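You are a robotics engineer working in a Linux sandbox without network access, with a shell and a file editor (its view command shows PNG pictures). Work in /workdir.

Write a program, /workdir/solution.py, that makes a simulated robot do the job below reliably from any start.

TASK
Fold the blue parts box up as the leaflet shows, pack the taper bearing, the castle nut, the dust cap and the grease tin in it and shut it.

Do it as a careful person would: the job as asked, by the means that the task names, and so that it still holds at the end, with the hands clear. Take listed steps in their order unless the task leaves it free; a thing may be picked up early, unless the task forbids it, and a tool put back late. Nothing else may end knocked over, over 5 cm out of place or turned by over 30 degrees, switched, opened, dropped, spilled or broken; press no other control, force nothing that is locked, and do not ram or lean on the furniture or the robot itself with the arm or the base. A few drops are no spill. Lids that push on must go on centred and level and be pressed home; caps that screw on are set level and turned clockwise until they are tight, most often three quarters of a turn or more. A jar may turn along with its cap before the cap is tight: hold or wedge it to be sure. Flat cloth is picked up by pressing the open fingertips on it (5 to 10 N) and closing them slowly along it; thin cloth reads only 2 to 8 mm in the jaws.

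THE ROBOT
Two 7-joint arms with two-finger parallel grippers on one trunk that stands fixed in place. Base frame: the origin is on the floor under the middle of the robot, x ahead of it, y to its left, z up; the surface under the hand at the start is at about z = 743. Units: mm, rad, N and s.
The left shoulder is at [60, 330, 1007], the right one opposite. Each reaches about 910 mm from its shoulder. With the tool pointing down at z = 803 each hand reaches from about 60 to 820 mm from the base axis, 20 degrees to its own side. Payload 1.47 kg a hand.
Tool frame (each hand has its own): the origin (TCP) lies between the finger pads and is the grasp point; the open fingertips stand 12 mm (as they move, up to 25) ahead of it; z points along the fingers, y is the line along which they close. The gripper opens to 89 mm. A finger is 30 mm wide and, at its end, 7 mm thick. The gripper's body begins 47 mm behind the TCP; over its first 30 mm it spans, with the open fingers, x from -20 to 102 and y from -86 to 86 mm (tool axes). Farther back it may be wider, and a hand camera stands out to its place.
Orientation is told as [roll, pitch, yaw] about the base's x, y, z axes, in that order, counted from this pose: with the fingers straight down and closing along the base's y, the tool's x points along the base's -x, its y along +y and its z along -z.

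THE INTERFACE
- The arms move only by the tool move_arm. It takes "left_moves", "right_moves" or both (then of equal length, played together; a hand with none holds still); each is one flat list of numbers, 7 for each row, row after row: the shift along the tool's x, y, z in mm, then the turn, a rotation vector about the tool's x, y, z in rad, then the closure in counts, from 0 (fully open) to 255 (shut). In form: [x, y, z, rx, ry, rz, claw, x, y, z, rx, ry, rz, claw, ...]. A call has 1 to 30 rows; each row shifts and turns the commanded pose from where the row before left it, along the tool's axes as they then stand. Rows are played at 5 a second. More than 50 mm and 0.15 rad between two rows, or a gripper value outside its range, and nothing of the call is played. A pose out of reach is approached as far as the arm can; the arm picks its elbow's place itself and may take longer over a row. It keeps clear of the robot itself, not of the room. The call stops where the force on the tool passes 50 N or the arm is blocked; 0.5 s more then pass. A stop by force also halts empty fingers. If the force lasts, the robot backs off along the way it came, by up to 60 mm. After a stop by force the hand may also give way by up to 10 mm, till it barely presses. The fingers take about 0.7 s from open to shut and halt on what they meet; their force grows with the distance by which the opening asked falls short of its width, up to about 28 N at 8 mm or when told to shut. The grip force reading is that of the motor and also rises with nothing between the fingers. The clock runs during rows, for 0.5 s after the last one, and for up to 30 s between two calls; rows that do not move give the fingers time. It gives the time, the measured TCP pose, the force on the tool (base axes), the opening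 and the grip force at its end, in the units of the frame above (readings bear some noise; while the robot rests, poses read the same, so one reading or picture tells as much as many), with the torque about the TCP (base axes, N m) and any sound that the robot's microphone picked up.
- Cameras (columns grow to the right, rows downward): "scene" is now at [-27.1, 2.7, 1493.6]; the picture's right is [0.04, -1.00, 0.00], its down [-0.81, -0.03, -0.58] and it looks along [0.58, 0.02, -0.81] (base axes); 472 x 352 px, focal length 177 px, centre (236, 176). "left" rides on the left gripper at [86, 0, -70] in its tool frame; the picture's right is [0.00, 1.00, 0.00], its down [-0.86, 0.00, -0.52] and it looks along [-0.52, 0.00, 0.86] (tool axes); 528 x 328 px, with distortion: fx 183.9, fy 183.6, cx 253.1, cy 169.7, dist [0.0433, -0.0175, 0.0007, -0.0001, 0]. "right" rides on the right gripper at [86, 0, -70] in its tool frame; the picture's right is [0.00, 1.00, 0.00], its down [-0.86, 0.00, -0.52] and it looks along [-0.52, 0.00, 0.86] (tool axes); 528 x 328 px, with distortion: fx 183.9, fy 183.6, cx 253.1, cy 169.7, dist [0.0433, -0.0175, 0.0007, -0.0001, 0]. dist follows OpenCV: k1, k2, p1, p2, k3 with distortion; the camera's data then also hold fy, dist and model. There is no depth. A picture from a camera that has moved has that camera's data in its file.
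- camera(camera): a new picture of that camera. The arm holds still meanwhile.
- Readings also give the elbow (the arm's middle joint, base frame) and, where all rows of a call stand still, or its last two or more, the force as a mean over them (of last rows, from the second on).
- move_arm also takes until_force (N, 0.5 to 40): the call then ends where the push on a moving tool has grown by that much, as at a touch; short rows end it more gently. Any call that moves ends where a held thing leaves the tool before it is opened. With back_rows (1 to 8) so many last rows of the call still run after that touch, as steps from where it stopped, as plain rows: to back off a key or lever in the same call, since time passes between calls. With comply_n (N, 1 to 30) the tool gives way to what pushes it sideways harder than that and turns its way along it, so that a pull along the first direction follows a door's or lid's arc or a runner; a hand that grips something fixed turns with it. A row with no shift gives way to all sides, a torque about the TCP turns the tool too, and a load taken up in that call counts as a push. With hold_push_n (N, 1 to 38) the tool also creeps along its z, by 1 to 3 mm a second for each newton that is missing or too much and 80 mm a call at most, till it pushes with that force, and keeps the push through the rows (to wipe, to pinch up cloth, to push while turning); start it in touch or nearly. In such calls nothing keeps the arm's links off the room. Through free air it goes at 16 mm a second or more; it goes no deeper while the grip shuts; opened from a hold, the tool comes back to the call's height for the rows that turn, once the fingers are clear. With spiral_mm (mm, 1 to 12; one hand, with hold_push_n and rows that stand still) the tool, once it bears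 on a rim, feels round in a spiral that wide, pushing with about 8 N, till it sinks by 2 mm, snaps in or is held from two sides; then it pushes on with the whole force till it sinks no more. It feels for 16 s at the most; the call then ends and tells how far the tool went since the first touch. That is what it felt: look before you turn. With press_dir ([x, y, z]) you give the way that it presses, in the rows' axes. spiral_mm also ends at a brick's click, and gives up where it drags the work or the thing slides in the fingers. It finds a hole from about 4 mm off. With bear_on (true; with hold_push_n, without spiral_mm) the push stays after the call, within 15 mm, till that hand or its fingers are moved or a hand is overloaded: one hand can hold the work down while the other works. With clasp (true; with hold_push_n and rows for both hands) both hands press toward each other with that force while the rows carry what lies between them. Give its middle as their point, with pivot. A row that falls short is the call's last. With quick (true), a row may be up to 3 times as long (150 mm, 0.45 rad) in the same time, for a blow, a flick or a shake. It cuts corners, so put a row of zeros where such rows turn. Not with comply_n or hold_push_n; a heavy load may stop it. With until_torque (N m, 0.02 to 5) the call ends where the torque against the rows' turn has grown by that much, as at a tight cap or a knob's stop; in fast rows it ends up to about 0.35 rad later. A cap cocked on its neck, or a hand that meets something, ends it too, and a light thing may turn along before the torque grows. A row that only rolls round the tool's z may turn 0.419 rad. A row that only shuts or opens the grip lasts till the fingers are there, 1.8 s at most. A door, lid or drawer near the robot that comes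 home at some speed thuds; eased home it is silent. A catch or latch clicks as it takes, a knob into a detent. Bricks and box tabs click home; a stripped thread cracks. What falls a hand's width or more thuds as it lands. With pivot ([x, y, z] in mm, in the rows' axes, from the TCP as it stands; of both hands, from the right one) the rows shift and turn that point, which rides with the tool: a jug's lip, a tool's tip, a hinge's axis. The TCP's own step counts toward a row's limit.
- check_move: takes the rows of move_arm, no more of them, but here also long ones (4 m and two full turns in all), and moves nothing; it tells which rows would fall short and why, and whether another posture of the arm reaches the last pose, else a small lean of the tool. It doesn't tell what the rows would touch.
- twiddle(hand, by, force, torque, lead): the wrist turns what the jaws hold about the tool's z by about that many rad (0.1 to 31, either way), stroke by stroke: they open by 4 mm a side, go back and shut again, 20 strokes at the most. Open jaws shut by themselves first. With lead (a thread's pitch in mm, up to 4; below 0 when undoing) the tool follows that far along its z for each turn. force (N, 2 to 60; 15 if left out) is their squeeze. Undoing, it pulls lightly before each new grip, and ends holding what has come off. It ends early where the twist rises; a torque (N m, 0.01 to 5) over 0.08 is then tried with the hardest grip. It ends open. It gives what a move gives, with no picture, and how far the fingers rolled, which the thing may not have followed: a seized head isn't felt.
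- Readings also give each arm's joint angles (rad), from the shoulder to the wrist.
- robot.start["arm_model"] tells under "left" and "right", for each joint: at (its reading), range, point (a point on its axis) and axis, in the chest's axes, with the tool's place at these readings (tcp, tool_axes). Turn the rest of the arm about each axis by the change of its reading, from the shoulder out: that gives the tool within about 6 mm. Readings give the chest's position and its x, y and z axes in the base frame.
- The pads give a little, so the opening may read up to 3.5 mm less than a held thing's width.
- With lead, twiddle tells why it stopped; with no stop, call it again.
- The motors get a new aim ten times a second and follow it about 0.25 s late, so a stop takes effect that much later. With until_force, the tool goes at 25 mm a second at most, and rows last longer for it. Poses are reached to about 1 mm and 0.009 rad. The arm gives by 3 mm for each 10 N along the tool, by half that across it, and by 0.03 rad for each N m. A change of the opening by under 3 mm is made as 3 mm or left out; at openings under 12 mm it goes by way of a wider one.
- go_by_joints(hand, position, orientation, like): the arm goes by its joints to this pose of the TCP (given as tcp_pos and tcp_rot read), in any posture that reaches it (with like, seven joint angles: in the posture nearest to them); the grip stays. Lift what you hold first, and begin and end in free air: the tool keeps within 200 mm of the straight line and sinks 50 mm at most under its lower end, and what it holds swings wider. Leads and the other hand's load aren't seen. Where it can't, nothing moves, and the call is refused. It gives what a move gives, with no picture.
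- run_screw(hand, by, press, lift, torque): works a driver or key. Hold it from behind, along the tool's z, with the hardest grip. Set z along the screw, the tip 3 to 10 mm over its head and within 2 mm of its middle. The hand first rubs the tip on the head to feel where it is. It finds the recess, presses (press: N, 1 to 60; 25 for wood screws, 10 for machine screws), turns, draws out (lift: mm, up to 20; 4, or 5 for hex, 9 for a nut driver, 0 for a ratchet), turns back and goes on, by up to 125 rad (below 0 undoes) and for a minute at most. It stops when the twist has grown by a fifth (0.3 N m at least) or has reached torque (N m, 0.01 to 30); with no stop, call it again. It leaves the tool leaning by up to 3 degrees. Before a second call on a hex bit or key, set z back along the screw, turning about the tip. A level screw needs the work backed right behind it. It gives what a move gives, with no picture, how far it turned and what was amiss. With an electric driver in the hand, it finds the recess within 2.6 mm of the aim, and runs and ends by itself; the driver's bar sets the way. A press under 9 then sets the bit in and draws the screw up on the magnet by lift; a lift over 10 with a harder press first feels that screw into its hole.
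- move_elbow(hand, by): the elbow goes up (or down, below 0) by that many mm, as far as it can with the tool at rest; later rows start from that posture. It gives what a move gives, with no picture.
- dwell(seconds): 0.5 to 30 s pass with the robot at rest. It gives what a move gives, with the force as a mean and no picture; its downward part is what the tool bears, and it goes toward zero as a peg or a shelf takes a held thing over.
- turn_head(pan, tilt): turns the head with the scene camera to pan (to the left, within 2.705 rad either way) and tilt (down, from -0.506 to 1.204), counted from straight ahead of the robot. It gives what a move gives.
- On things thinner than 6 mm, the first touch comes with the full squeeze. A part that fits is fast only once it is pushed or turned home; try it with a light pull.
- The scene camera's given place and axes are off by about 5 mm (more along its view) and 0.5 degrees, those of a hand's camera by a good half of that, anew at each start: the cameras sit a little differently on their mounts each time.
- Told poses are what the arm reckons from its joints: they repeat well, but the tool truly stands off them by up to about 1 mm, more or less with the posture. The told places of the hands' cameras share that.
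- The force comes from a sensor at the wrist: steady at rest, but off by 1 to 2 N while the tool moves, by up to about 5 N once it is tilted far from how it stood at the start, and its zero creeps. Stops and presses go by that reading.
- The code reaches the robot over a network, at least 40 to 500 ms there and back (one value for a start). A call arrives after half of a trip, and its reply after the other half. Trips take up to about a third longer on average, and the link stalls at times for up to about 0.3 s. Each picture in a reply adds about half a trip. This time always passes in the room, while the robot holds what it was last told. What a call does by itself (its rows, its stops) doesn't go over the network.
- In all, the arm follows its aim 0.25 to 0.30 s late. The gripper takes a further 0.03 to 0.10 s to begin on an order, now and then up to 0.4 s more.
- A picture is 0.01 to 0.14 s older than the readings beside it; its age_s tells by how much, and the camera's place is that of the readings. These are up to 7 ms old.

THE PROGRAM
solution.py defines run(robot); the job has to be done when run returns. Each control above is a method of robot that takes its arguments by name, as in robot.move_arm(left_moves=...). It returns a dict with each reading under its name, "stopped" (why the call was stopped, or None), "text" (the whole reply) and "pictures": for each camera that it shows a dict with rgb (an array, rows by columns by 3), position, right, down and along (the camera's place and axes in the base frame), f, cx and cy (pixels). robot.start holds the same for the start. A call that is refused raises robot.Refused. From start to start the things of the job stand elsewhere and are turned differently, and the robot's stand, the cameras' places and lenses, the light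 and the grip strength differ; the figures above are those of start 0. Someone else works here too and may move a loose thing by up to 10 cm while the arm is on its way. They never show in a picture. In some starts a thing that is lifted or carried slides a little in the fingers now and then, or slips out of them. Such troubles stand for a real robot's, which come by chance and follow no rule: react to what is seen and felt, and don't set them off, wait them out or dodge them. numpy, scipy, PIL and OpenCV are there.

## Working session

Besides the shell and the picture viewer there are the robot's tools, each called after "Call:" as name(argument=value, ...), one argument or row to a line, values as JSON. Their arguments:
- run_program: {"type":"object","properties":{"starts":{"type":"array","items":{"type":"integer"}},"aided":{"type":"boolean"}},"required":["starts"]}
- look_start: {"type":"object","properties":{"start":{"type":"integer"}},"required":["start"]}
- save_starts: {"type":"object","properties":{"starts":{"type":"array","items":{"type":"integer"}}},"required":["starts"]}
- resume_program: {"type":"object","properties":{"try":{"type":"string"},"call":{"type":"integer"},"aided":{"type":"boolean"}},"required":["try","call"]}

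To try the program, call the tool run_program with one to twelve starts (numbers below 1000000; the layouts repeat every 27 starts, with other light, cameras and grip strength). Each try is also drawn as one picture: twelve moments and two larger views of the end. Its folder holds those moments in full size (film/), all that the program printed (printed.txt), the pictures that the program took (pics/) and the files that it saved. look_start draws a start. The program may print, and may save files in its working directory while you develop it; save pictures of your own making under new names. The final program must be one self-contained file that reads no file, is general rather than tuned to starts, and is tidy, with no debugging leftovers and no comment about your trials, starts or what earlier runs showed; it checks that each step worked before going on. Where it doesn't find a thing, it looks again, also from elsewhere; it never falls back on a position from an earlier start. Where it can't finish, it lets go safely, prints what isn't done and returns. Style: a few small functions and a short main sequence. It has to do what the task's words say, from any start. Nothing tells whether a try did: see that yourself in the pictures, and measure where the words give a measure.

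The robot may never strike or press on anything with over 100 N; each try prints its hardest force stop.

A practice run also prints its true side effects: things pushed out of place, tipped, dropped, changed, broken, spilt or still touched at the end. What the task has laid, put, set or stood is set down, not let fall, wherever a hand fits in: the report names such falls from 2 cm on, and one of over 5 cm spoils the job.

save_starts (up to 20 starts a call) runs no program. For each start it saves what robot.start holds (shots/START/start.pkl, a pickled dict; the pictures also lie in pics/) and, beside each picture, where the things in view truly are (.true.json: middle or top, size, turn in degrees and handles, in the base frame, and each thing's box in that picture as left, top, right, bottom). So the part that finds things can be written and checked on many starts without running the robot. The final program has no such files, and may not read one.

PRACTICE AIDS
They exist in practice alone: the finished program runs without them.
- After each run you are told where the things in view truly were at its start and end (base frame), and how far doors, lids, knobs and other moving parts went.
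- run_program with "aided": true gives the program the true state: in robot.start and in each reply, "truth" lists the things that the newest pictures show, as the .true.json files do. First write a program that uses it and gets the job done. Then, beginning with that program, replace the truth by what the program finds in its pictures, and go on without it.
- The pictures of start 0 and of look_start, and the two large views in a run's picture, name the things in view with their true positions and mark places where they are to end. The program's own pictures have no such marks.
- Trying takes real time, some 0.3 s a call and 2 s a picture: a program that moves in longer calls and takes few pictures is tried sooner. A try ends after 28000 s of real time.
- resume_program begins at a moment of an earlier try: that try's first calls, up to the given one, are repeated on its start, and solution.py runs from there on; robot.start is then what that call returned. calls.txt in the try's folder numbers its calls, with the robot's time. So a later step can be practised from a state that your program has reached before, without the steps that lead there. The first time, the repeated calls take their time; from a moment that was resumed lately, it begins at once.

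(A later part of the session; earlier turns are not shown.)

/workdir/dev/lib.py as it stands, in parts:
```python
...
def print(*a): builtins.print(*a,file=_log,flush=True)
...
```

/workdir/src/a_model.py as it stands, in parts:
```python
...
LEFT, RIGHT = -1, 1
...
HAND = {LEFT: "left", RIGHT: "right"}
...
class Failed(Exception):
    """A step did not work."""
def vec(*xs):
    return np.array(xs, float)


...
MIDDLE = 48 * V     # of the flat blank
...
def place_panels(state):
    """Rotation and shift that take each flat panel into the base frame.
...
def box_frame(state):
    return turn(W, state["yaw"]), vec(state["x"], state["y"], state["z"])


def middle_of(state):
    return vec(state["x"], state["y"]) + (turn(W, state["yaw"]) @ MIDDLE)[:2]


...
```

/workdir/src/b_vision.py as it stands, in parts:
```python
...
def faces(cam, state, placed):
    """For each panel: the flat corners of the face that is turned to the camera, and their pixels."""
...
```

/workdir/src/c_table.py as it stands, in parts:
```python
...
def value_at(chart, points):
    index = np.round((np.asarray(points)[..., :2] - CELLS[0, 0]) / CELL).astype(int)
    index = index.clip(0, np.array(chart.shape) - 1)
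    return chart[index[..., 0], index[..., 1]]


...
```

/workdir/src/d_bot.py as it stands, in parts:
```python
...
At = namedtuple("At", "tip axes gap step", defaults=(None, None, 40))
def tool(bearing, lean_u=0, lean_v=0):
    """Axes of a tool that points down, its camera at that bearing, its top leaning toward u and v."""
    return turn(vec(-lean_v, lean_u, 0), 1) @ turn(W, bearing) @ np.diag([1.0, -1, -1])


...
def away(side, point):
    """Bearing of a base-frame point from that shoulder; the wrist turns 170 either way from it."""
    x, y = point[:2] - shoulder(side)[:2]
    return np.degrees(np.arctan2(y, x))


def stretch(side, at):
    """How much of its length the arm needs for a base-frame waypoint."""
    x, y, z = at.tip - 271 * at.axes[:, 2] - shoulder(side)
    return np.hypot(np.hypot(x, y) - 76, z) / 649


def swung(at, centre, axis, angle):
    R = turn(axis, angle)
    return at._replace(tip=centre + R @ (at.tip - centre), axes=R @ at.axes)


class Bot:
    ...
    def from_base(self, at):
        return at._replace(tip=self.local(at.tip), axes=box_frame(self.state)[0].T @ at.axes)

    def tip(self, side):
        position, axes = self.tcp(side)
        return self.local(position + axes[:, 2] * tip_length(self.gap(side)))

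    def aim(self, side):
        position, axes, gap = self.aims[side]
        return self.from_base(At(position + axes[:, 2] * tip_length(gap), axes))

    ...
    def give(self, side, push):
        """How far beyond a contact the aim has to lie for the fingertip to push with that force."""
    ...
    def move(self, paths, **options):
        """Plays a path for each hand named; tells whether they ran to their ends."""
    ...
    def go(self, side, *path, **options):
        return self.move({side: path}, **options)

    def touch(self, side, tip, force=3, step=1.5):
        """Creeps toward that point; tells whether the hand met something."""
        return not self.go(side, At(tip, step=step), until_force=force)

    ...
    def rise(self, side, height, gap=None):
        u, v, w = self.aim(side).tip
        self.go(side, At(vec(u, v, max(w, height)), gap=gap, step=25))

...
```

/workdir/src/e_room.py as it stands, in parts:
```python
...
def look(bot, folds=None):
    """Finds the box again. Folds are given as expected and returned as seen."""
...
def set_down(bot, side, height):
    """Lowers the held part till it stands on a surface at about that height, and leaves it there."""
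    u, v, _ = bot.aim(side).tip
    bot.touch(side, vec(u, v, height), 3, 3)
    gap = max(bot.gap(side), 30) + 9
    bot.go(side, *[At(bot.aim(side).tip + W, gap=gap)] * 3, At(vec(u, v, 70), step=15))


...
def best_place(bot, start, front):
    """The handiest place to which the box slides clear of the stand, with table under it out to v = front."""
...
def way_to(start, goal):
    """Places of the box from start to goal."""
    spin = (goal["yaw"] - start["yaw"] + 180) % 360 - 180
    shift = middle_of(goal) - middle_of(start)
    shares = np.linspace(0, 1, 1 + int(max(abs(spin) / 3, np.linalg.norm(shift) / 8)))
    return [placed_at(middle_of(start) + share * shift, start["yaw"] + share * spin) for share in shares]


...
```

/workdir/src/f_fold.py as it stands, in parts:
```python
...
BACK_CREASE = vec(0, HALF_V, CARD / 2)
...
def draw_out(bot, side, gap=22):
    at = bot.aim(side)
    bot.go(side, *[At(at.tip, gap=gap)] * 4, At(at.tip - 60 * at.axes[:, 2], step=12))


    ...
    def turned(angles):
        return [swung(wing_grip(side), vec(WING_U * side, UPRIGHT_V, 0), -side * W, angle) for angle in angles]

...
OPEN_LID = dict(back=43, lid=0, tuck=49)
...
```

```bash
cd /workdir && sed -n '/ \.156 /,/ \.212 /p' runs/043_start33/log.txt | cut -c1-170; cat dev/t5.py | head -50
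```

```text
 .156 282s fold_ear:842 r [ 75.3 -52.5   7.7] F[ 0. -1.  0.] g0.0 RFE=143 RS=88
 .157 288s fold_ear:843 
 .158 291s fold_ear:844 r [150.  -29.6 100.7] F[ 1. -0.  0.] g89.0 RFE=83
fit 160 fold_ear n=104 err [1.3 0.7] -0.4 RFE 91/83 RS 82/88
 .161 296s pry:793 r [  24.8 -141.     9.4] F[ 1. -0.  0.] g59.2 
 .162 298s pry:794 r [  24.5 -141.1    3. ] F[ 1. -0.  0.] g59.2 
 .163 302s pry:796 r [  24.5 -131.8    2.8] F[ 1. -2.  1.] g59.5 
 .164 304s pry:806 r [  24.6 -129.3    2.5] F[  3. -15.   8.] g63.4 
 .165 310s pry:807 r [ 25.7 -95.7  47.8] F[ 1. -8. 10.] g62.1 IW=15 WT=59
 .166 312s pry:809 r [  27.8 -137.5   42.7] F[ 1. -0.  0.] g60.2 IW=0 WT=27
 .167 315s raise_front:856 r [  25.3 -179.7    4.2] F[ 1. -0.  0.] g0.0 
 .168 321s raise_front:857 r [ 25.1 -56.2  65.1] F[ 1. -2.  3.] g0.0 FW=88 IW=6 LFE=89 LS=86 RFE=89 WT=45
 .169 328s raise_front:859 r [ 25.1 -30.6   9.2] F[-0.  4.  4.] g0.0 OFF[ 0.1 14.4  6.2] FW=91 IW=50 LFE=92 LS=91 RFE=92 RS=91 WT=98
 .170 329s raise_front:859 r [ 25.  -34.7   7.5] F[-1.  9.  3.] g0.0 IW=58 LFE=90 RFE=90
 .171 335s raise_front:861 FW=88 IW=60
 .172 337s raise_front:862 r [ 24.9 -27.2  99.6] F[ 1. -0.  0.] g0.0 FW=52 IW=33 LFE=88 RFE=88 WT=57
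 .173 338s fold_front_wall:892 r [ 25.  -27.4 120.8] F[ 1. -0. -0.] g89.0 
fit 175 fold_front_wall n=171 err [-0.4  2.5] 0.5 FW 56/52 WT 56/57 IW 30/33
 .176 342s lock_front:871 r [ 20.  -72.1  40.6] F[ 1. -0.  0.] g85.8 
 .177 348s lock_front:872 r [ 19.4 -59.7   9.1] F[1. 3. 4.] g24.3 FW=88 IW=60 LFE=90 RFE=90 WT=98
 .178 350s lock_front:875 r [ 19.3 -59.6   9.1] F[-0.  7.  2.] g23.0 IW=62
 .179 350s lock_front:875 r [ 19.4 -61.3   8.9] F[2. 7. 4.] g20.5 IW=77 WT=86
 .180 351s lock_front:875 r [ 19.3 -61.7   8.8] F[1. 6. 4.] g19.2 IW=82 WT=83
 .181 352s lock_front:876 r [ 19.3 -62.2   8.8] F[1. 5. 4.] g18.2 IW=85 WT=81
 .182 355s lock_front:877 r [ 19.3 -68.4  70. ] F[ 1. -0.  0.] g39.7 FW=52 IW=44 LFE=88 RFE=88 WT=57
 .183 356s fold_front_wall:896 r [ 20.1 -68.2 130.4] F[ 1. -0. -0.] g89.0 
fit 185 fold_front_wall n=122 err [6.3 3. ] 0.2 FW 58/52
 .186 360s lock_front:871 r [ 20.1 -73.   39.9] F[0. 0. 1.] g86.1 
 .187 366s lock_front:872 r [ 19.6 -60.8   7.9] F[1. 3. 3.] g25.0 FW=88 IW=73 LFE=90 RFE=90 WT=88
 .188 368s lock_front:875 r [ 19.7 -59.8   7.3] F[-1.  8.  1.] g20.8 IW=78 WT=85
 .189 369s lock_front:875 r [ 19.6 -62.6   7.5] F[-1.  9.  1.] g16.0 IW=96 WT=75
 .190 370s lock_front:875 r [ 19.8 -65.5   7.9] F[1. 3. 6.] g9.3 IW=109 WT=72
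 .191 371s lock_front:876 r [ 19.8 -65.5   7.9] F[1. 3. 5.] g9.3 
 .192 375s lock_front:877 r [ 19.7 -67.5  70.2] F[1. 0. 0.] g40.3 IW=101 WT=78
 .193 377s lock_front:879 r [ 19.8 -67.7  51.8] F[1. 0. 0.] g0.0 
 .194 378s lock_front:880 r [ 19.9 -68.1  46.8] F[1. 0. 1.] g0.0 IW=98 WT=81
   >> 194 lock_front heard: click, click
 .195 384s lock_front:882 r [ 19.9 -67.6  71.8] F[1. 0. 1.] g0.0 IW=93 WT=86
 .196 385s fold_front_wall:896 r [ 19.8 -67.6 129.9] F[1. 0. 1.] g89.0 
fit 198 fold_front_wall n=178 err [2.5 2. ] 0.0 FW 91/89
 .199 387s unhold:785 l [-52.1  29.    7.1] F[-1.  1.  1.] g0.0 OFF[ -5.  -13.8 -28.7] 
 .200 388s unhold:787 l [-52.2  29.   70.7] F[-1.  1.  1.] g0.0 
 .201 390s rest:541 l [-52.7  28.6 149.8] F[-1.  1.  0.] g0.0 
 .202 392s rest:542 l [-190.5  -30.   190.4] F[-1.  1.  0.] g0.0 
 .203 393s rest:541 r [ 15.5 -68.7 149.7] F[1. 0. 0.] g89.0 
 .204 395s rest:542 r [190.  -29.7 189.8] F[1. 0. 0.] g89.0 
 .205 396s rest:543 l [-189.7  -30.2  190.4] F[-1.  1.  1.] g89.0 r [190.1 -29.7 189.8] F[1. 0. 1.] g89.0 
STEP fold_back_ears call 205 t 395.9 cpu 13
fit 207 fold_back_ears n=440 err [1.1 2.2] -0.4
 .208 400s take_wall:905 r [ 61.6 -67.7  11.3] F[1. 0. 1.] g40.3 
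 .209 401s take_wall:906 r [ 62.  -67.6  11.3] F[1. 0. 0.] g9.6 
 .210 402s take_wall:908 r [ 61.7 -67.3  11. ] F[ 1. -1.  4.] g9.6 
place [510, 0, -90]
 .211 403s slide:730 r [ 61.7 -67.1  11.1] F[ 1. -0.  4.] g9.6 
fit 213 fold_back_ears n=249 err [1.1 2.1] -0.2
 .214 410s fold_ear:842 l [-85.3  96.6   7.9] F[-1.  2.  0.] g0.0 OFF[-10.1  43.9  -0.1] LBE=69
 .215 412s fold_ear:842 l [-75.3  51.7   8.3] F[1. 1. 0.] g0.0 LBE=149
 .216 418s fold_ear:843 
 .217 421s fold_ear:844 l [-150.    29.6  100.3] F[-0.  1.  0.] g89.0 LBE=86
fit 219 fold_ear n=139 err [0.7 2.7] -0.6 LBE 83/86 LS 93/91
 .220 425s leave_wall:913 r [152.2 -66.6 131. ] F[ 1. -0.  0.] g40.3 
 .221 429s take_wall:905 l [-62.  -68.   12.2] F[-0.  1.  1.] g40.0 
 .222 430s take_wall:906 l [-62.1 -67.8  11.4] F[-0.  1.  1.] g9.6 
 .223 431s take_wall:908 l [-62.  -67.6  11.3] F[-1.  0.  3.] g9.3 
fit 225 fold_back_ears n=275 err [0.3 2.9] 0.5
 .226 438s fold_ear:842 r [84.8 96.9  7.7] F[1. 1. 0.] g0.0 OFF[ 9.6 44.2 -0.3] RBE=71
 .227 441s fold_ear:842 r [75.  52.3  7.7] F[0. 0. 1.] g0.0 RBE=146
 .228 446s fold_ear:843 
 .229 449s fold_ear:844 r [149.5  29.5 100.1] F[1. 0. 1.] g89.0 RBE=85
fit 231 fold_ear n=133 err [0.2 2.5] -0.3 RBE 81/85 RS 91/90
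STEP raise_lid call 231 t 449.4 cpu 16
 .232 453s raise_lid:990 r [185.2 135.6 100.2] F[ 1. -0.  0.] g89.0 
 .233 456s raise_lid:991 l [-62.5 -69.6  11.5] F[ 1. -1.  1.] g9.6 
 .234 460s raise_lid:992 r [130.3 135.1  35.1] F[ 2. -0.  1.] g89.0 
 .235 463s raise_lid:993 l [-61.2 -64.6  11.8] F[-3.  1.  4.] g9.6 r [130.7 117.6  61.3] F[ 3.  0. -1.] g89.0 FW=91 RLW=6
 .236 466s raise_lid:995 r [130.2   8.5 131.2] F[2. 2. 0.] g89.0 LBE=90 RBE=90 RLW=4
 .237 470s raise_lid:996 
 .238 473s raise_lid:997 r [123.9  73.5 129.9] F[2. 1. 1.] g2.9 lid=3 RLW=-0
STEP fold_lid_flaps call 238 t 472.6 cpu 16
 .239 475s leave_wall:913 l [-151.3  -65.8  131. ] F[-1.  1.  0.] g40.3 BW=83 lid=6
fit 241 fold_lid_flaps n=330 err [-0.5  3.8] -0.3
 .242 477s fold_lid_flaps:1047 l [-160.4  -29.4  260.2] F[-0.  1.  0.] g40.3 
 .243 479s reach_in:973 l [-89.2  73.7 260. ] F[-1.  1.  1.] g40.3 
 .244 481s reach_in:974 l [-54.4  73.5 166.1] F[-1.  1.  1.] g50.6 
 .245 482s reach_in:975 l [-55.7  75.2 166.4] F[-0.  5.  1.] g3.2 
 .246 486s fold_wing:1010 r [ 96.3  52.3 131.2] F[-2.  1.  1.] g3.2 BW=81 RLW=104
 .247 489s fold_wing:1011 
 .248 491s fold_wing:1012 r [112.2  53.9 130.5] F[0. 0. 2.] g2.9 RLW=59
 .249 494s draw_out:981 r [128.7  27.6 182.1] F[1. 0. 1.] g22.1 
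 .250 500s fold_wing:1014 r [ 80.8  61.4 127.8] F[ 3. -2.  1.] g31.4 lid=8 RLW=124
 .251 502s fold_wing:1015 r [ 78.8  66.5 127.9] F[-1. -1.  1.] g15.4 RLW=159
 .252 508s fold_wing:1016 
 .253 511s fold_wing:1017 r [171.2  49.8 197.3] F[ 2. -0.  0.] g51.8 RLW=93
 .254 516s fold_wing:1019 r [189.5 -60.  169.5] F[ 1. -0.  1.] g51.8 
fit 256 fold_wing n=333 err [-0.7  3.9] -0.4 RLW 19/93
FAILED Failed('a wing of the lid did not stay folded') ['fold_lid_flaps:1049', 'fold_wing:1021']
 .260 519s draw_out:981 l [-74.9  82.1 222.6] F[-1.  2.  1.] g25.0 BW=43 lid=0 RBE=86
 .261 520s let_go:1191 l [-75.1  82.3 230.5] F[-1.  2.  1.] g25.0 
 .262 522s draw_out:981 r [211.3 -52.1 227.1] F[1. 0. 1.] g51.8 LBE=87
 .263 523s let_go:1191 r [210.4 -51.7 230.1] F[ 2. -0.  1.] g51.8 
END 263 523.3
import glob,pickle,types
exec(''.join(open(f).read() for f in sorted(glob.glob('src/*.py'))))
for n,(st,a,b,parts) in pickle.load(open('dev/maps.pkl','rb')).items():
    bot=types.SimpleNamespace(state=st,on_table=a,off_stand=b)
    g=best_place(bot,st,-185);h=best_place(bot,g,-100); way=way_to(st,g)+way_to(g,h)
    G=[plan_grasp(bot,p,[q for q in parts if q is not p]) for p in parts]
    print(n,[int(st[k]) for k in g],[int(x) for x in g.values()],[int(x) for x in h.values()],'stand',[int(min(value_at(b,border(border(laid(BLANK,w)))).min() for w in ws)) for ws in (way[:1],way)],
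      [(s,int(np.degrees(np.arccos(-at.axes[2,2]))+.5),round(float(stretch(s,at)),2)) for s,at in G])
```

```bash
cd /workdir && grep -n "def " dev/tray.py; sed -n '/def front/,$p' dev/tray.py | cut -c1-220 | head -80
```

```text
3:def cs(a): return np.cos(rad(a)),np.sin(rad(a))
4:def pry(b,h,hinge,out,L,cam,top=54,push=14,bend=4.5):
12:    def P(a,push,bend):
18:def side(b,s,v=0,top=156):
22:    def P(a):
29:def ear(b,s,f,top=150):
31:    def P(a):
40:def front(b,h='right',cam=0,u=25):
43:    def L(v,w,g=0,step=6): return (np.array([u,v-g/2,w],float),R,g,step)
45:    def arc(c,r,a,dv,dw): return c[0]-r*cs(a)[0]+dv,c[1]+r*cs(a)[1]+dw
49:def roll(b,h='right',cam=0,u=25):
50:    def P(a,r=31):
55:def lock(b,h='right',cam=0,u=20):
56:    def O(v,w,gap,lean,step=4):
67:def take_wall(b,s,u=62,lean=0):
70:def leave_wall(b,s):
72:def rot(axis,a): return Rot.from_rotvec(np.array(axis,float)*rad(a)).as_matrix()
73:def swing(p,R,c,axis,angles):
76:def lidpt(u,r,a): return BACK+U*u+r*(V*cs(a)[0]+W*cs(a)[1])
77:def raise_lid(b,s=1):
86:def take_wing(b,s):
89:def fold_wing(b,s,top=118):
94:def reach_in(b,h,p,R,gap=50):
96:def draw_out(b,h,gap=22):
99:def flaps(b):
106:    def T(a,t):
def front(b,h='right',cam=0,u=25):
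    R=ori(cam,8,0)
    pry(b,h,[u,-117,0],-V,46,cam,top=75,push=13,bend=6); b.frame()
    def L(v,w,g=0,step=6): return (np.array([u,v-g/2,w],float),R,g,step)
    b.move(**{h:[L(-180,60)]*3+[L(-180,5,0,12)]})
    def arc(c,r,a,dv,dw): return c[0]-r*cs(a)[0]+dv,c[1]+r*cs(a)[1]+dw
    b.move(**{h:[L(*arc((-71.5,1.5),80,a,-12,-22)) for a in np.linspace(18,65,12)]}); b.show(h,'f2')
    b.move(**{h:[L(*arc((-71.5,1.5),68,a,-10,-5)) for a in np.linspace(65,90,6)]}); b.show(h,'f3')
    b.move(**{h:[L(*arc((-71.5,1.5),66,a,-8,0)) for a in np.linspace(95,110,6)]}); b.show(h,'f4'); b.pic(h)
def roll(b,h='right',cam=0,u=25):
    def P(a,r=31):
        c,s=cs(a); return np.array([u,-67+r*c+2*s+7*np.clip(a/10,-1,1),46-r*s+2*c+2])
    for a in (-20,-10,0,10,20,30,40,50,60,70,80,90):
        b.go(h,P(a),None,None,2); b.show(h,f'roll {a}')
        if a in (0,30,60,90): b.pic(h)
def lock(b,h='right',cam=0,u=20):
    def O(v,w,gap,lean,step=4):
        c,s=cs(lean); return (np.array([u,v+gap/2*c,w+gap/2*s]),ori(cam,0,-lean),gap,step)
    b.frame()
    b.move(**{h:[O(-115,60,86,25,30),O(-115,60,86,25),O(-112,22,86,25,10)]}); b.show(h,'l0')
    b.move(**{h:[O(-90,31,86,25),O(-72,35,86,25)]}); b.show(h,'l1')
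    b.move(**{h:[O(-72,35+k*.01,g,25) for k,g in enumerate((78,70,62,54,46,40))]}); b.show(h,'l2'); b.pic(h)
    for a in ((-74,36,40,10),(-75,32,40,0),(-75,22,36,0),(-75,14,32,0),(-75,8,28,0),(-75,6,24,0),(-74,6,18,0),(-74,6,12,0),(-68,6,0,0),(-68,9,0,0),(-68,12,0,0),(-68,15,0,0),(-68,6,0,0)):
        b.move(**{h:[O(*a)]}); b.show(h,f'l {a}'); print(b.last[h+'_grip_force'])
    b.pic(h)
    b.move(**{h:[O(-88,6,40,0),O(-88,6,40,0),O(-88,80,40,0,15)]}); b.show(h); b.pic(h)
OUT={1:0,-1:180}
def take_wall(b,s,u=62,lean=0):
    h=HAND[s]; b.frame(); p=np.array([u*s,-68.1,0]); R=ori(OUT[s],lean*s,0)
    b.move(**{h:[(p+W*75,R,40),(p+W*12,None,None,12)]}); b.go(h,p+W*12,None,0); b.go(h,p+W*10); b.show(h,'wall')
def leave_wall(b,s):
    h=HAND[s]; p=b.tip(h); b.move(**{h:[(p,None,40)]*3+[(p+W*70,None,None,20),(p+W*110+U*s*90,)]})
def rot(axis,a): return Rot.from_rotvec(np.array(axis,float)*rad(a)).as_matrix()
def swing(p,R,c,axis,angles):
    c=np.array(c,float); return [(c+rot(axis,a)@(p-c),rot(axis,a)@R) for a in angles]
BACK=np.array([0,71.5,1.5])
def lidpt(u,r,a): return BACK+U*u+r*(V*cs(a)[0]+W*cs(a)[1])
def raise_lid(b,s=1):
    h,o=HAND[s],HAND[-s]; b.frame(); p=b.aim(o); Ro=b.B.T@b.cmd[o][1]; c=[0,-73,0]
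    R=ori(OUT[-s],35*s,0)
    b.move(**{o:swing(p,Ro,c,U,np.linspace(0,17,10)),h:[([185*s,135,90],R,88)]}); b.show(o,'tilted')
    b.move(**{h:[([170*s,135,36],None,None,12),([130*s,135,36],None,None,6)]}); b.show(h,'under'); b.pic(h)
    Q=lambda a:lidpt(130*s,125,a)-W*40*cs(a)[0]-V*43
    p0=b.aim(h)
    b.move(**{o:swing(p,Ro,c,U,np.linspace(17,-1,12)),h:[(p0+(Q(45)-p0)*k,) for k in np.linspace(0,1,12)]}); b.show(h,'down'); b.show(o)
    b.move(**{h:[(Q(a),) for a in np.linspace(45,100,14)]}); b.show(h,'up'); b.wait(3)
def take_wing(b,s):
    h=HAND[s]; R=ori(OUT[-s],30*s,0); p=lidpt(124*s,130,89); g0=b.gap[h]
    b.move(**{h:[(p-V*g*.47,R,g) for g in (g0*.85,g0*.7,g0*.5,g0*.3,g0*.15,0,0,0)]}); b.show(h,'pinch')
def fold_wing(b,s,top=118):
    h=HAND[s]; R=ori(OUT[-s],30*s,0); p=lidpt(124*s,130,89)
    c=lidpt(102*s,0,89); ax=-s*(lidpt(0,1,89)-BACK)
    b.move(**{h:swing(p,R,c,ax,np.linspace(0,top,18))}); b.wait(5); b.show(h,'top')
    b.move(**{h:swing(p,R,c,ax,np.linspace(top,68,8))}); b.show(h,'back')
def reach_in(b,h,p,R,gap=50):
    b.move(**{h:[(p-R[:,2]*70,R,gap),(p,None,None,12)]}); b.go(h,p,None,0); b.show(h,'took')
def draw_out(b,h,gap=22):
    q=b.aim(h); z=b.B.T@b.cmd[h][1][:,2]
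    b.move(**{h:[(q,None,gap)]*4+[(q-z*60,None,None,12)]})
def flaps(b):
    take_wing(b,1); fold_wing(b,1)
    leave_wall(b,-1); b.jump('left',[-170,60,210],ori(0,-30,0)); reach_in(b,'left',lidpt(-124,130,89),ori(0,-30,0)); b.pic('left')
    draw_out(b,'right'); b.go('right',[170,0,200]); b.jump('right',[120,-68,150],ori(0)); take_wall(b,1)
    fold_wing(b,-1)
    leave_wall(b,1); b.go('right',[120,-20,260]); p=lidpt(55,188,89); R=ori(0,0,1); reach_in(b,'right',p,R); b.pic('right'); b.pic('scene')
    draw_out(b,'left'); b.go('left',[-170,0,200]); b.jump('left',[-130,-68,150],ori(180,-15,0)); take_wall(b,-1,70,15)
    def T(a,t):
        q,S=swing(p,R,lidpt(0,176.1,89),U,[t])[0]
        return swing(q,S,BACK,U,[a-89])[0]
    for k0,k1 in ((0,.5),(.5,.8),(.8,1)):
        b.move(right=[T(89-54*k,132*k) for k in np.linspace(k0,k1,9)]); b.pic('scene'); b.show('right','tuck')
    b.wait(5); b.pic('right')
    b.move(right=[T(35+7*k,132-55*k) for k in np.linspace(0,1,9)]); draw_out(b,'right'); b.pic('right'); b.pic('scene'); b.show('right','free')
```

```bash
cd /workdir && grep -l "l (-68, 9" runs/*/printed.txt | tail -2; f=$(grep -l "l (-68, 9" runs/*/printed.txt | tail -1); grep "l (" $f | tail -9 | cut -c1-200; grep -E "lock_front:87[1-7]" runs/043_start20/log.txt | cut -c1-150
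python3 - <<'E'
import pickle,glob,os
os.chdir('/workdir')
exec(''.join(open(f).read() for f in sorted(glob.glob('src/*.py'))))
def load(r):
    f=open(f'/workdir/runs/{r}/views.pkl','rb'); out=[]
    try:
        while True: out.append(pickle.load(f))
    except EOFError: return out
rows=[]
for r in ('043_start33','043_start20'):
    n,views,st,fo,T=load(r)[-1]; st=defaultdict(float,st)
    ims=[]
    for cam in views:
        im=cv2.resize(cam['rgb'][...,::-1],None,fx=1.5,fy=1.5)
        for _,_,px in faces(cam,st,place_panels(st)): cv2.polylines(im,[np.round(px*1.5).astype(np.int32)],True,(0,255,255),1)
        ims.append(im)
    rows.append(np.hstack(ims))
cv2.imwrite('dev/m.png',np.vstack(rows))
E
```

```text
 .201 467s lock_front:871 r [ 19.9 -72.7  40.5] F[ 0. -0. -0.] g85.8 
 .202 474s lock_front:872 r [ 19.  -59.2   9.9] F[0. 3. 5.] g24.3 FW=88 IW=60 LFE=90 RFE=90 WT=97
 .203 475s lock_front:875 r [ 19.  -58.7   9.8] F[-0.  8.  1.] g22.7 IW=63 WT=96
 .204 476s lock_front:875 r [ 19.1 -60.2   9.8] F[-1.  8.  2.] g19.8 IW=77 WT=86
 .205 478s lock_front:875 r [ 19.1 -60.9   9.9] F[-1.  7.  3.] g18.9 IW=82 WT=83
 .206 479s lock_front:876 r [ 19.1 -61.1   9.9] F[-1.  7.  3.] g18.2 
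 .207 482s lock_front:877 r [ 19.1 -68.7  70.3] F[ 0. -0. -0.] g39.7 FW=52 IW=45 LFE=87 RFE=88 WT=57
 .211 488s lock_front:871 r [ 19.9 -73.1  40.5] F[ 0. -1.  0.] g86.1 
 .212 495s lock_front:872 r [ 19.  -61.4   8.6] F[-0. -2.  4.] g23.7 FW=89 IW=69 LFE=90 RFE=90 WT=89
 .213 497s lock_front:875 r [ 19.  -63.2   8.2] F[-1. -1.  3.] g20.5 IW=79 WT=85
 .214 499s lock_front:875 r [ 18.8 -64.8   8.2] F[-2.  1.  2.] g16.6 IW=91 WT=77
 .215 500s lock_front:875 r [ 19.1 -67.1   8.2] F[-1. -3.  4.] g12.2 IW=106 WT=70
 .216 501s lock_front:876 r [ 19.2 -68.2   8.1] F[ 0. -3.  6.] g9.3 IW=108 WT=72
 .217 505s lock_front:877 r [ 19.6 -67.8  69.5] F[ 0. -0. -0.] g40.3 IW=100 WT=78
```

View /workdir/dev/m.png

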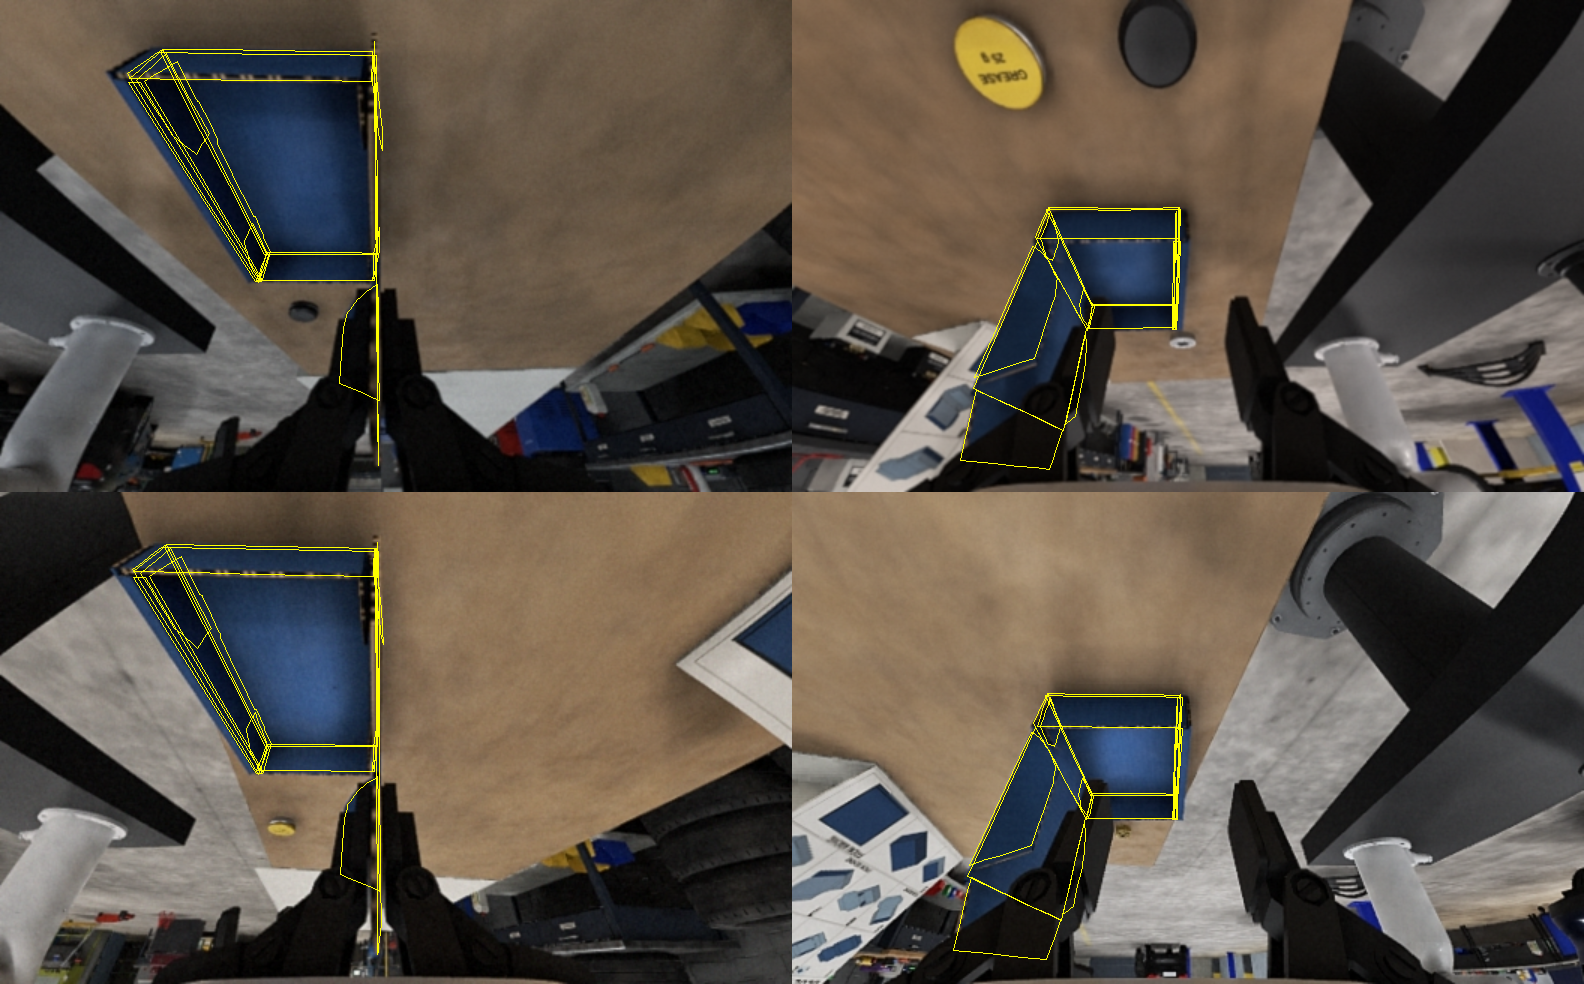

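```bash
cd /workdir && cat > dev/P <<'E'
#!/usr/bin/env python3
# patch: reads blocks "@@ file\nold\n==>\nnew\n" from stdin
import sys
for blk in sys.stdin.read().split('\n@@ ')[0:]:
    blk=blk[3:] if blk.startswith('@@ ') else blk
    if not blk.strip(): continue
    name,body=blk.split('\n',1); old,new=body.split('\n==>\n') if '\n==>\n' in body else (body.rstrip('\n')[:-4],'')
    new=new.rstrip('\n')
    import glob
    f=glob.glob(f'/workdir/src/{name.strip()}*')[0] if '/' not in name else '/workdir/'+name.strip()
    s=open(f).read()
    if '\n...\n' in old:
        a,b=old.split('\n...\n'); assert s.count(a)==1,(name,a,s.count(a)); i=s.index(a); j=s.index(b,i+len(a))+len(b); s=s[:i]+new+s[j:]
    else:
        assert s.count(old)==1,(name,old,s.count(old)); s=s.replace(old,new)
    open(f,'w').write(s)
E
chmod +x dev/P; cp -r src dev/src_043; dev/P <<'E'
@@ e
def press_blank(bot, side, bearing):
...
    return bot.touch(side, MIDDLE - 20 * W)
==>
def touch_blank(bot, side, point, spin=0):
    """Sets the shut fingertips down on the flat blank, with the wrist ready to turn by spin."""
    R, t = box_frame(bot.state)
    axes = tool(away(side, R @ point + t) - bot.state["yaw"] - spin / 2)
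    bot.go(side, At(point + 110 * W, axes, 0), At(point + 25 * W, step=20))
    if not bot.touch(side, point - 20 * W):
        raise Failed("felt no table")
@@ e
    if not press_blank(bot, side, away(side, middle_of(bot.state))):
        raise Failed("felt no table")
==>
    touch_blank(bot, side, MIDDLE)
@@ e
def slide(bot, side, way, **options):
...
    bot.state.update(way[-1])
==>
def slide(bot, holds, way):
    """Takes the box along these places with the hands at these waypoints on it."""
    frames = [box_frame(bot.state | place) for place in way]
    bot.move({side: [bot.from_base(At(R @ at.tip + t, R @ at.axes)) for R, t in frames]
              for side, at in holds.items()})
    bot.state.update(way[-1])


def drag_points(bot, way):
    """Points on two opposite flaps at which the hands stay apart, in reach and clear of the stand."""
    def cost(points):
        total = 0
        for R, t in (box_frame(bot.state | place) for place in (way[0], way[-1])):
            for side, point in points.items():
                at = At(R @ point + t, tool(away(side, R @ point + t)))
                total += side * (at.tip - R @ MIDDLE - t)[1] / np.linalg.norm(point - MIDDLE)
                total += 30 * max(0, abs(stretch(side, at) - 0.65) - 0.3)
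                total += max(0, 1 - value_at(bot.off_stand, at.tip + 70 * at.axes[:, 0]) / 50) * 3
        return total

    return min(({LEFT: vec(*a, 0), RIGHT: vec(*b, 0)} for pair in OPPOSITE_FLAPS for a, b in (pair, pair[::-1])),
               key=cost)


def drag(bot, way):
    """Slides the flat blank under the fingertips of both hands."""
    for side, point in drag_points(bot, way).items():
        touch_blank(bot, side, point, way[-1]["yaw"] - way[0]["yaw"])
    holds = {side: At(bot.aim(side).tip + bot.give(side, -5 * W), bot.aim(side).axes) for side in HAND}
    slide(bot, holds, way[:1] + way)
    bot.move({side: [At(at.tip + 40 * W, step=10)] for side, at in holds.items()})
@@ e
        way = way_to(bot.state, goal)[:28]
...
        bot.rise(side, 30)
==>
        way = way_to(bot.state, goal)[:19]
        if len(way) < 2:
            break
        drag(bot, way)
@@ e
WORK_AREA = [(120, -195), (195, -100), (195, 180), (100, 295)]   # the blank, and the fingers around it
==>
WORK_AREA = [(120, -195), (195, -100), (195, 180), (100, 295)]   # the blank, and the fingers around it
OPPOSITE_FLAPS = [((-132, 0), (132, 0)), ((0, -142), (0, 266)), ((-128, -95), (120, 200)), ((128, -95), (-120, 200))]
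@@ f
    slide(bot, RIGHT, way_to(bot.state, best_place(bot, bot.state, -100)))
==>
    slide(bot, {RIGHT: bot.aim(RIGHT)}, way_to(bot.state, best_place(bot, bot.state, -100)))
@@ f
    for v, gap in ((-74, 18), (-74, 12), (-68, 0)):
        bot.go(RIGHT, at(v, 6, gap))
==>
    for v, w, gap in ((-74, 7, 18), (-74, 9, 12), (-68, 11, 0), (-68, 14, 0), (-68, 16, 0), (-68, 8, 0)):
        bot.go(RIGHT, at(v, w, gap))
@@ f
    bot.go(side, *turned(np.linspace(105, 60, 7)))
==>
    bot.go(side, *turned(np.linspace(105, 60, 7)))
    check_card(bot, side, "a wing")
@@ f
    if not 70 < look(bot, {("wing", side): 94})[0] < 120:
        raise Failed("a wing of the lid did not stay folded")
==>
    bot.state["wing", side] = 94
    look(bot, dict(back=82, lid=7))
@@ f
    if look(bot, OPEN_LID)[2] < 30:
        raise Failed("the tuck did not stay folded")
==>
    _, _, tuck, *wings = look(bot, OPEN_LID | {("wing", side): 94 for side in HAND})
    if tuck < 25 or min(wings) < 60:
        raise Failed("a flap of the lid did not stay folded")
@@ f
def check_card(bot, side, what):
    if not 1.5 < bot.gap(side) < 6:
==>
def holds_card(bot, side):
    return 1.5 < bot.gap(side) < 6


def check_card(bot, side, what):
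    if not holds_card(bot, side):
@@ f
def let_go(bot):
...
            print(f"The {HAND[side]} hand may not be clear: {error}.")
==>
def let_go(bot):
    """Lays the lid back or sets a part down, if the hands hold one, and lifts them clear."""
    lay_back = {side: [swung(bot.aim(side), BACK_CREASE, U, -angle) for angle in range(0, 41, 4)]
                for side in HAND if holds_card(bot, side) and bot.tip(side)[1] < 90}
    try:
        if lay_back:
            bot.move(lay_back, until_force=10)
        for side in HAND:
            if 20 < bot.gap(side) < 60 and bot.aims[side][2] == 0:
                set_down(bot, side, 0)
            draw_out(bot, side, max(bot.gap(side), 25))
            bot.rise(side, 230)
    except (Failed, bot.robot.Refused) as error:
        print(f"The hands may not be clear: {error}.")
E
cat > dev/t6.py <<'E'
import glob,pickle,types
exec(''.join(open(f).read() for f in sorted(glob.glob('src/*.py'))))
for n,(st,a,b,parts) in pickle.load(open('dev/maps.pkl','rb')).items():
    bot=types.SimpleNamespace(state=st,on_table=a,off_stand=b)
    g=best_place(bot,st,-185); out=[]
    s0=[int(st[k]) for k in g]
    while len(way:=way_to(bot.state,g)[:19])>1:
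        P=drag_points(bot,way); S=[];D=[]
        for pl in way:
            R,t=box_frame(bot.state|pl)
            for s,p in P.items():
                at=At(R@p+t,tool(away(s,R@p+t))); S.append(stretch(s,at)); D.append(value_at(b,at.tip+70*at.axes[:,0]))
        out.append(f"L{P[-1][:2].astype(int)} s{min(S):.2f}-{max(S):.2f} d{min(D):.0f}"); bot.state.update(way[-1])
    print(n,s0,[int(x) for x in g.values()],*out)
E
python3 dev/t6.py; sed -i 's/ if k==.move_arm. and not r\[.stopped.\] and np/ if k=="move_arm" and len(kw.get(HAND[h]+"_moves",[]))<210 and st.name!="unhold" and not r["stopped"] and np/' dev/shim.py; dev/B
```

```text
10 [456, -6, -81] [475, -120, -93] L[-132    0] s0.52-0.70 d200
12 [472, -178, -90] [475, -157, -99] L[-132    0] s0.49-0.75 d208
20 [583, -159, -94] [610, -120, -102] L[-132    0] s0.68-0.90 d200
26 [449, -143, -77] [470, -97, -102] L[-132    0] s0.49-0.70 d202
1 [560, 177, -79] [610, 22, -81] L[-132    0] s0.62-0.88 d122 L[-132    0] s0.73-0.83 d216
2 [585, -34, -129] [535, -22, -90] L[-132    0] s0.63-0.90 d107
5 [548, 28, -243] [525, 15, -90] L[128 -95] s0.50-0.79 d85 L[   0 -142] s0.50-0.92 d92 L[-132    0] s0.60-0.78 d98
19 [488, 148, -89] [540, 0, -90] L[-132    0] s0.55-0.73 d151 L[-132    0] s0.67-0.68 d258
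36 [524, 79, -125] [510, 0, -90] L[-132    0] s0.63-0.75 d120
43 [574, -70, -118] [545, -127, -99] L[-132    0] s0.60-0.88 d135
52 [600, 8, -120] [560, 0, -93] L[-132    0] s0.69-0.87 d109
49 [569, -114, -125] [525, -135, -105] L[-128  -95] s0.68-0.85 d105
1311 lines
```

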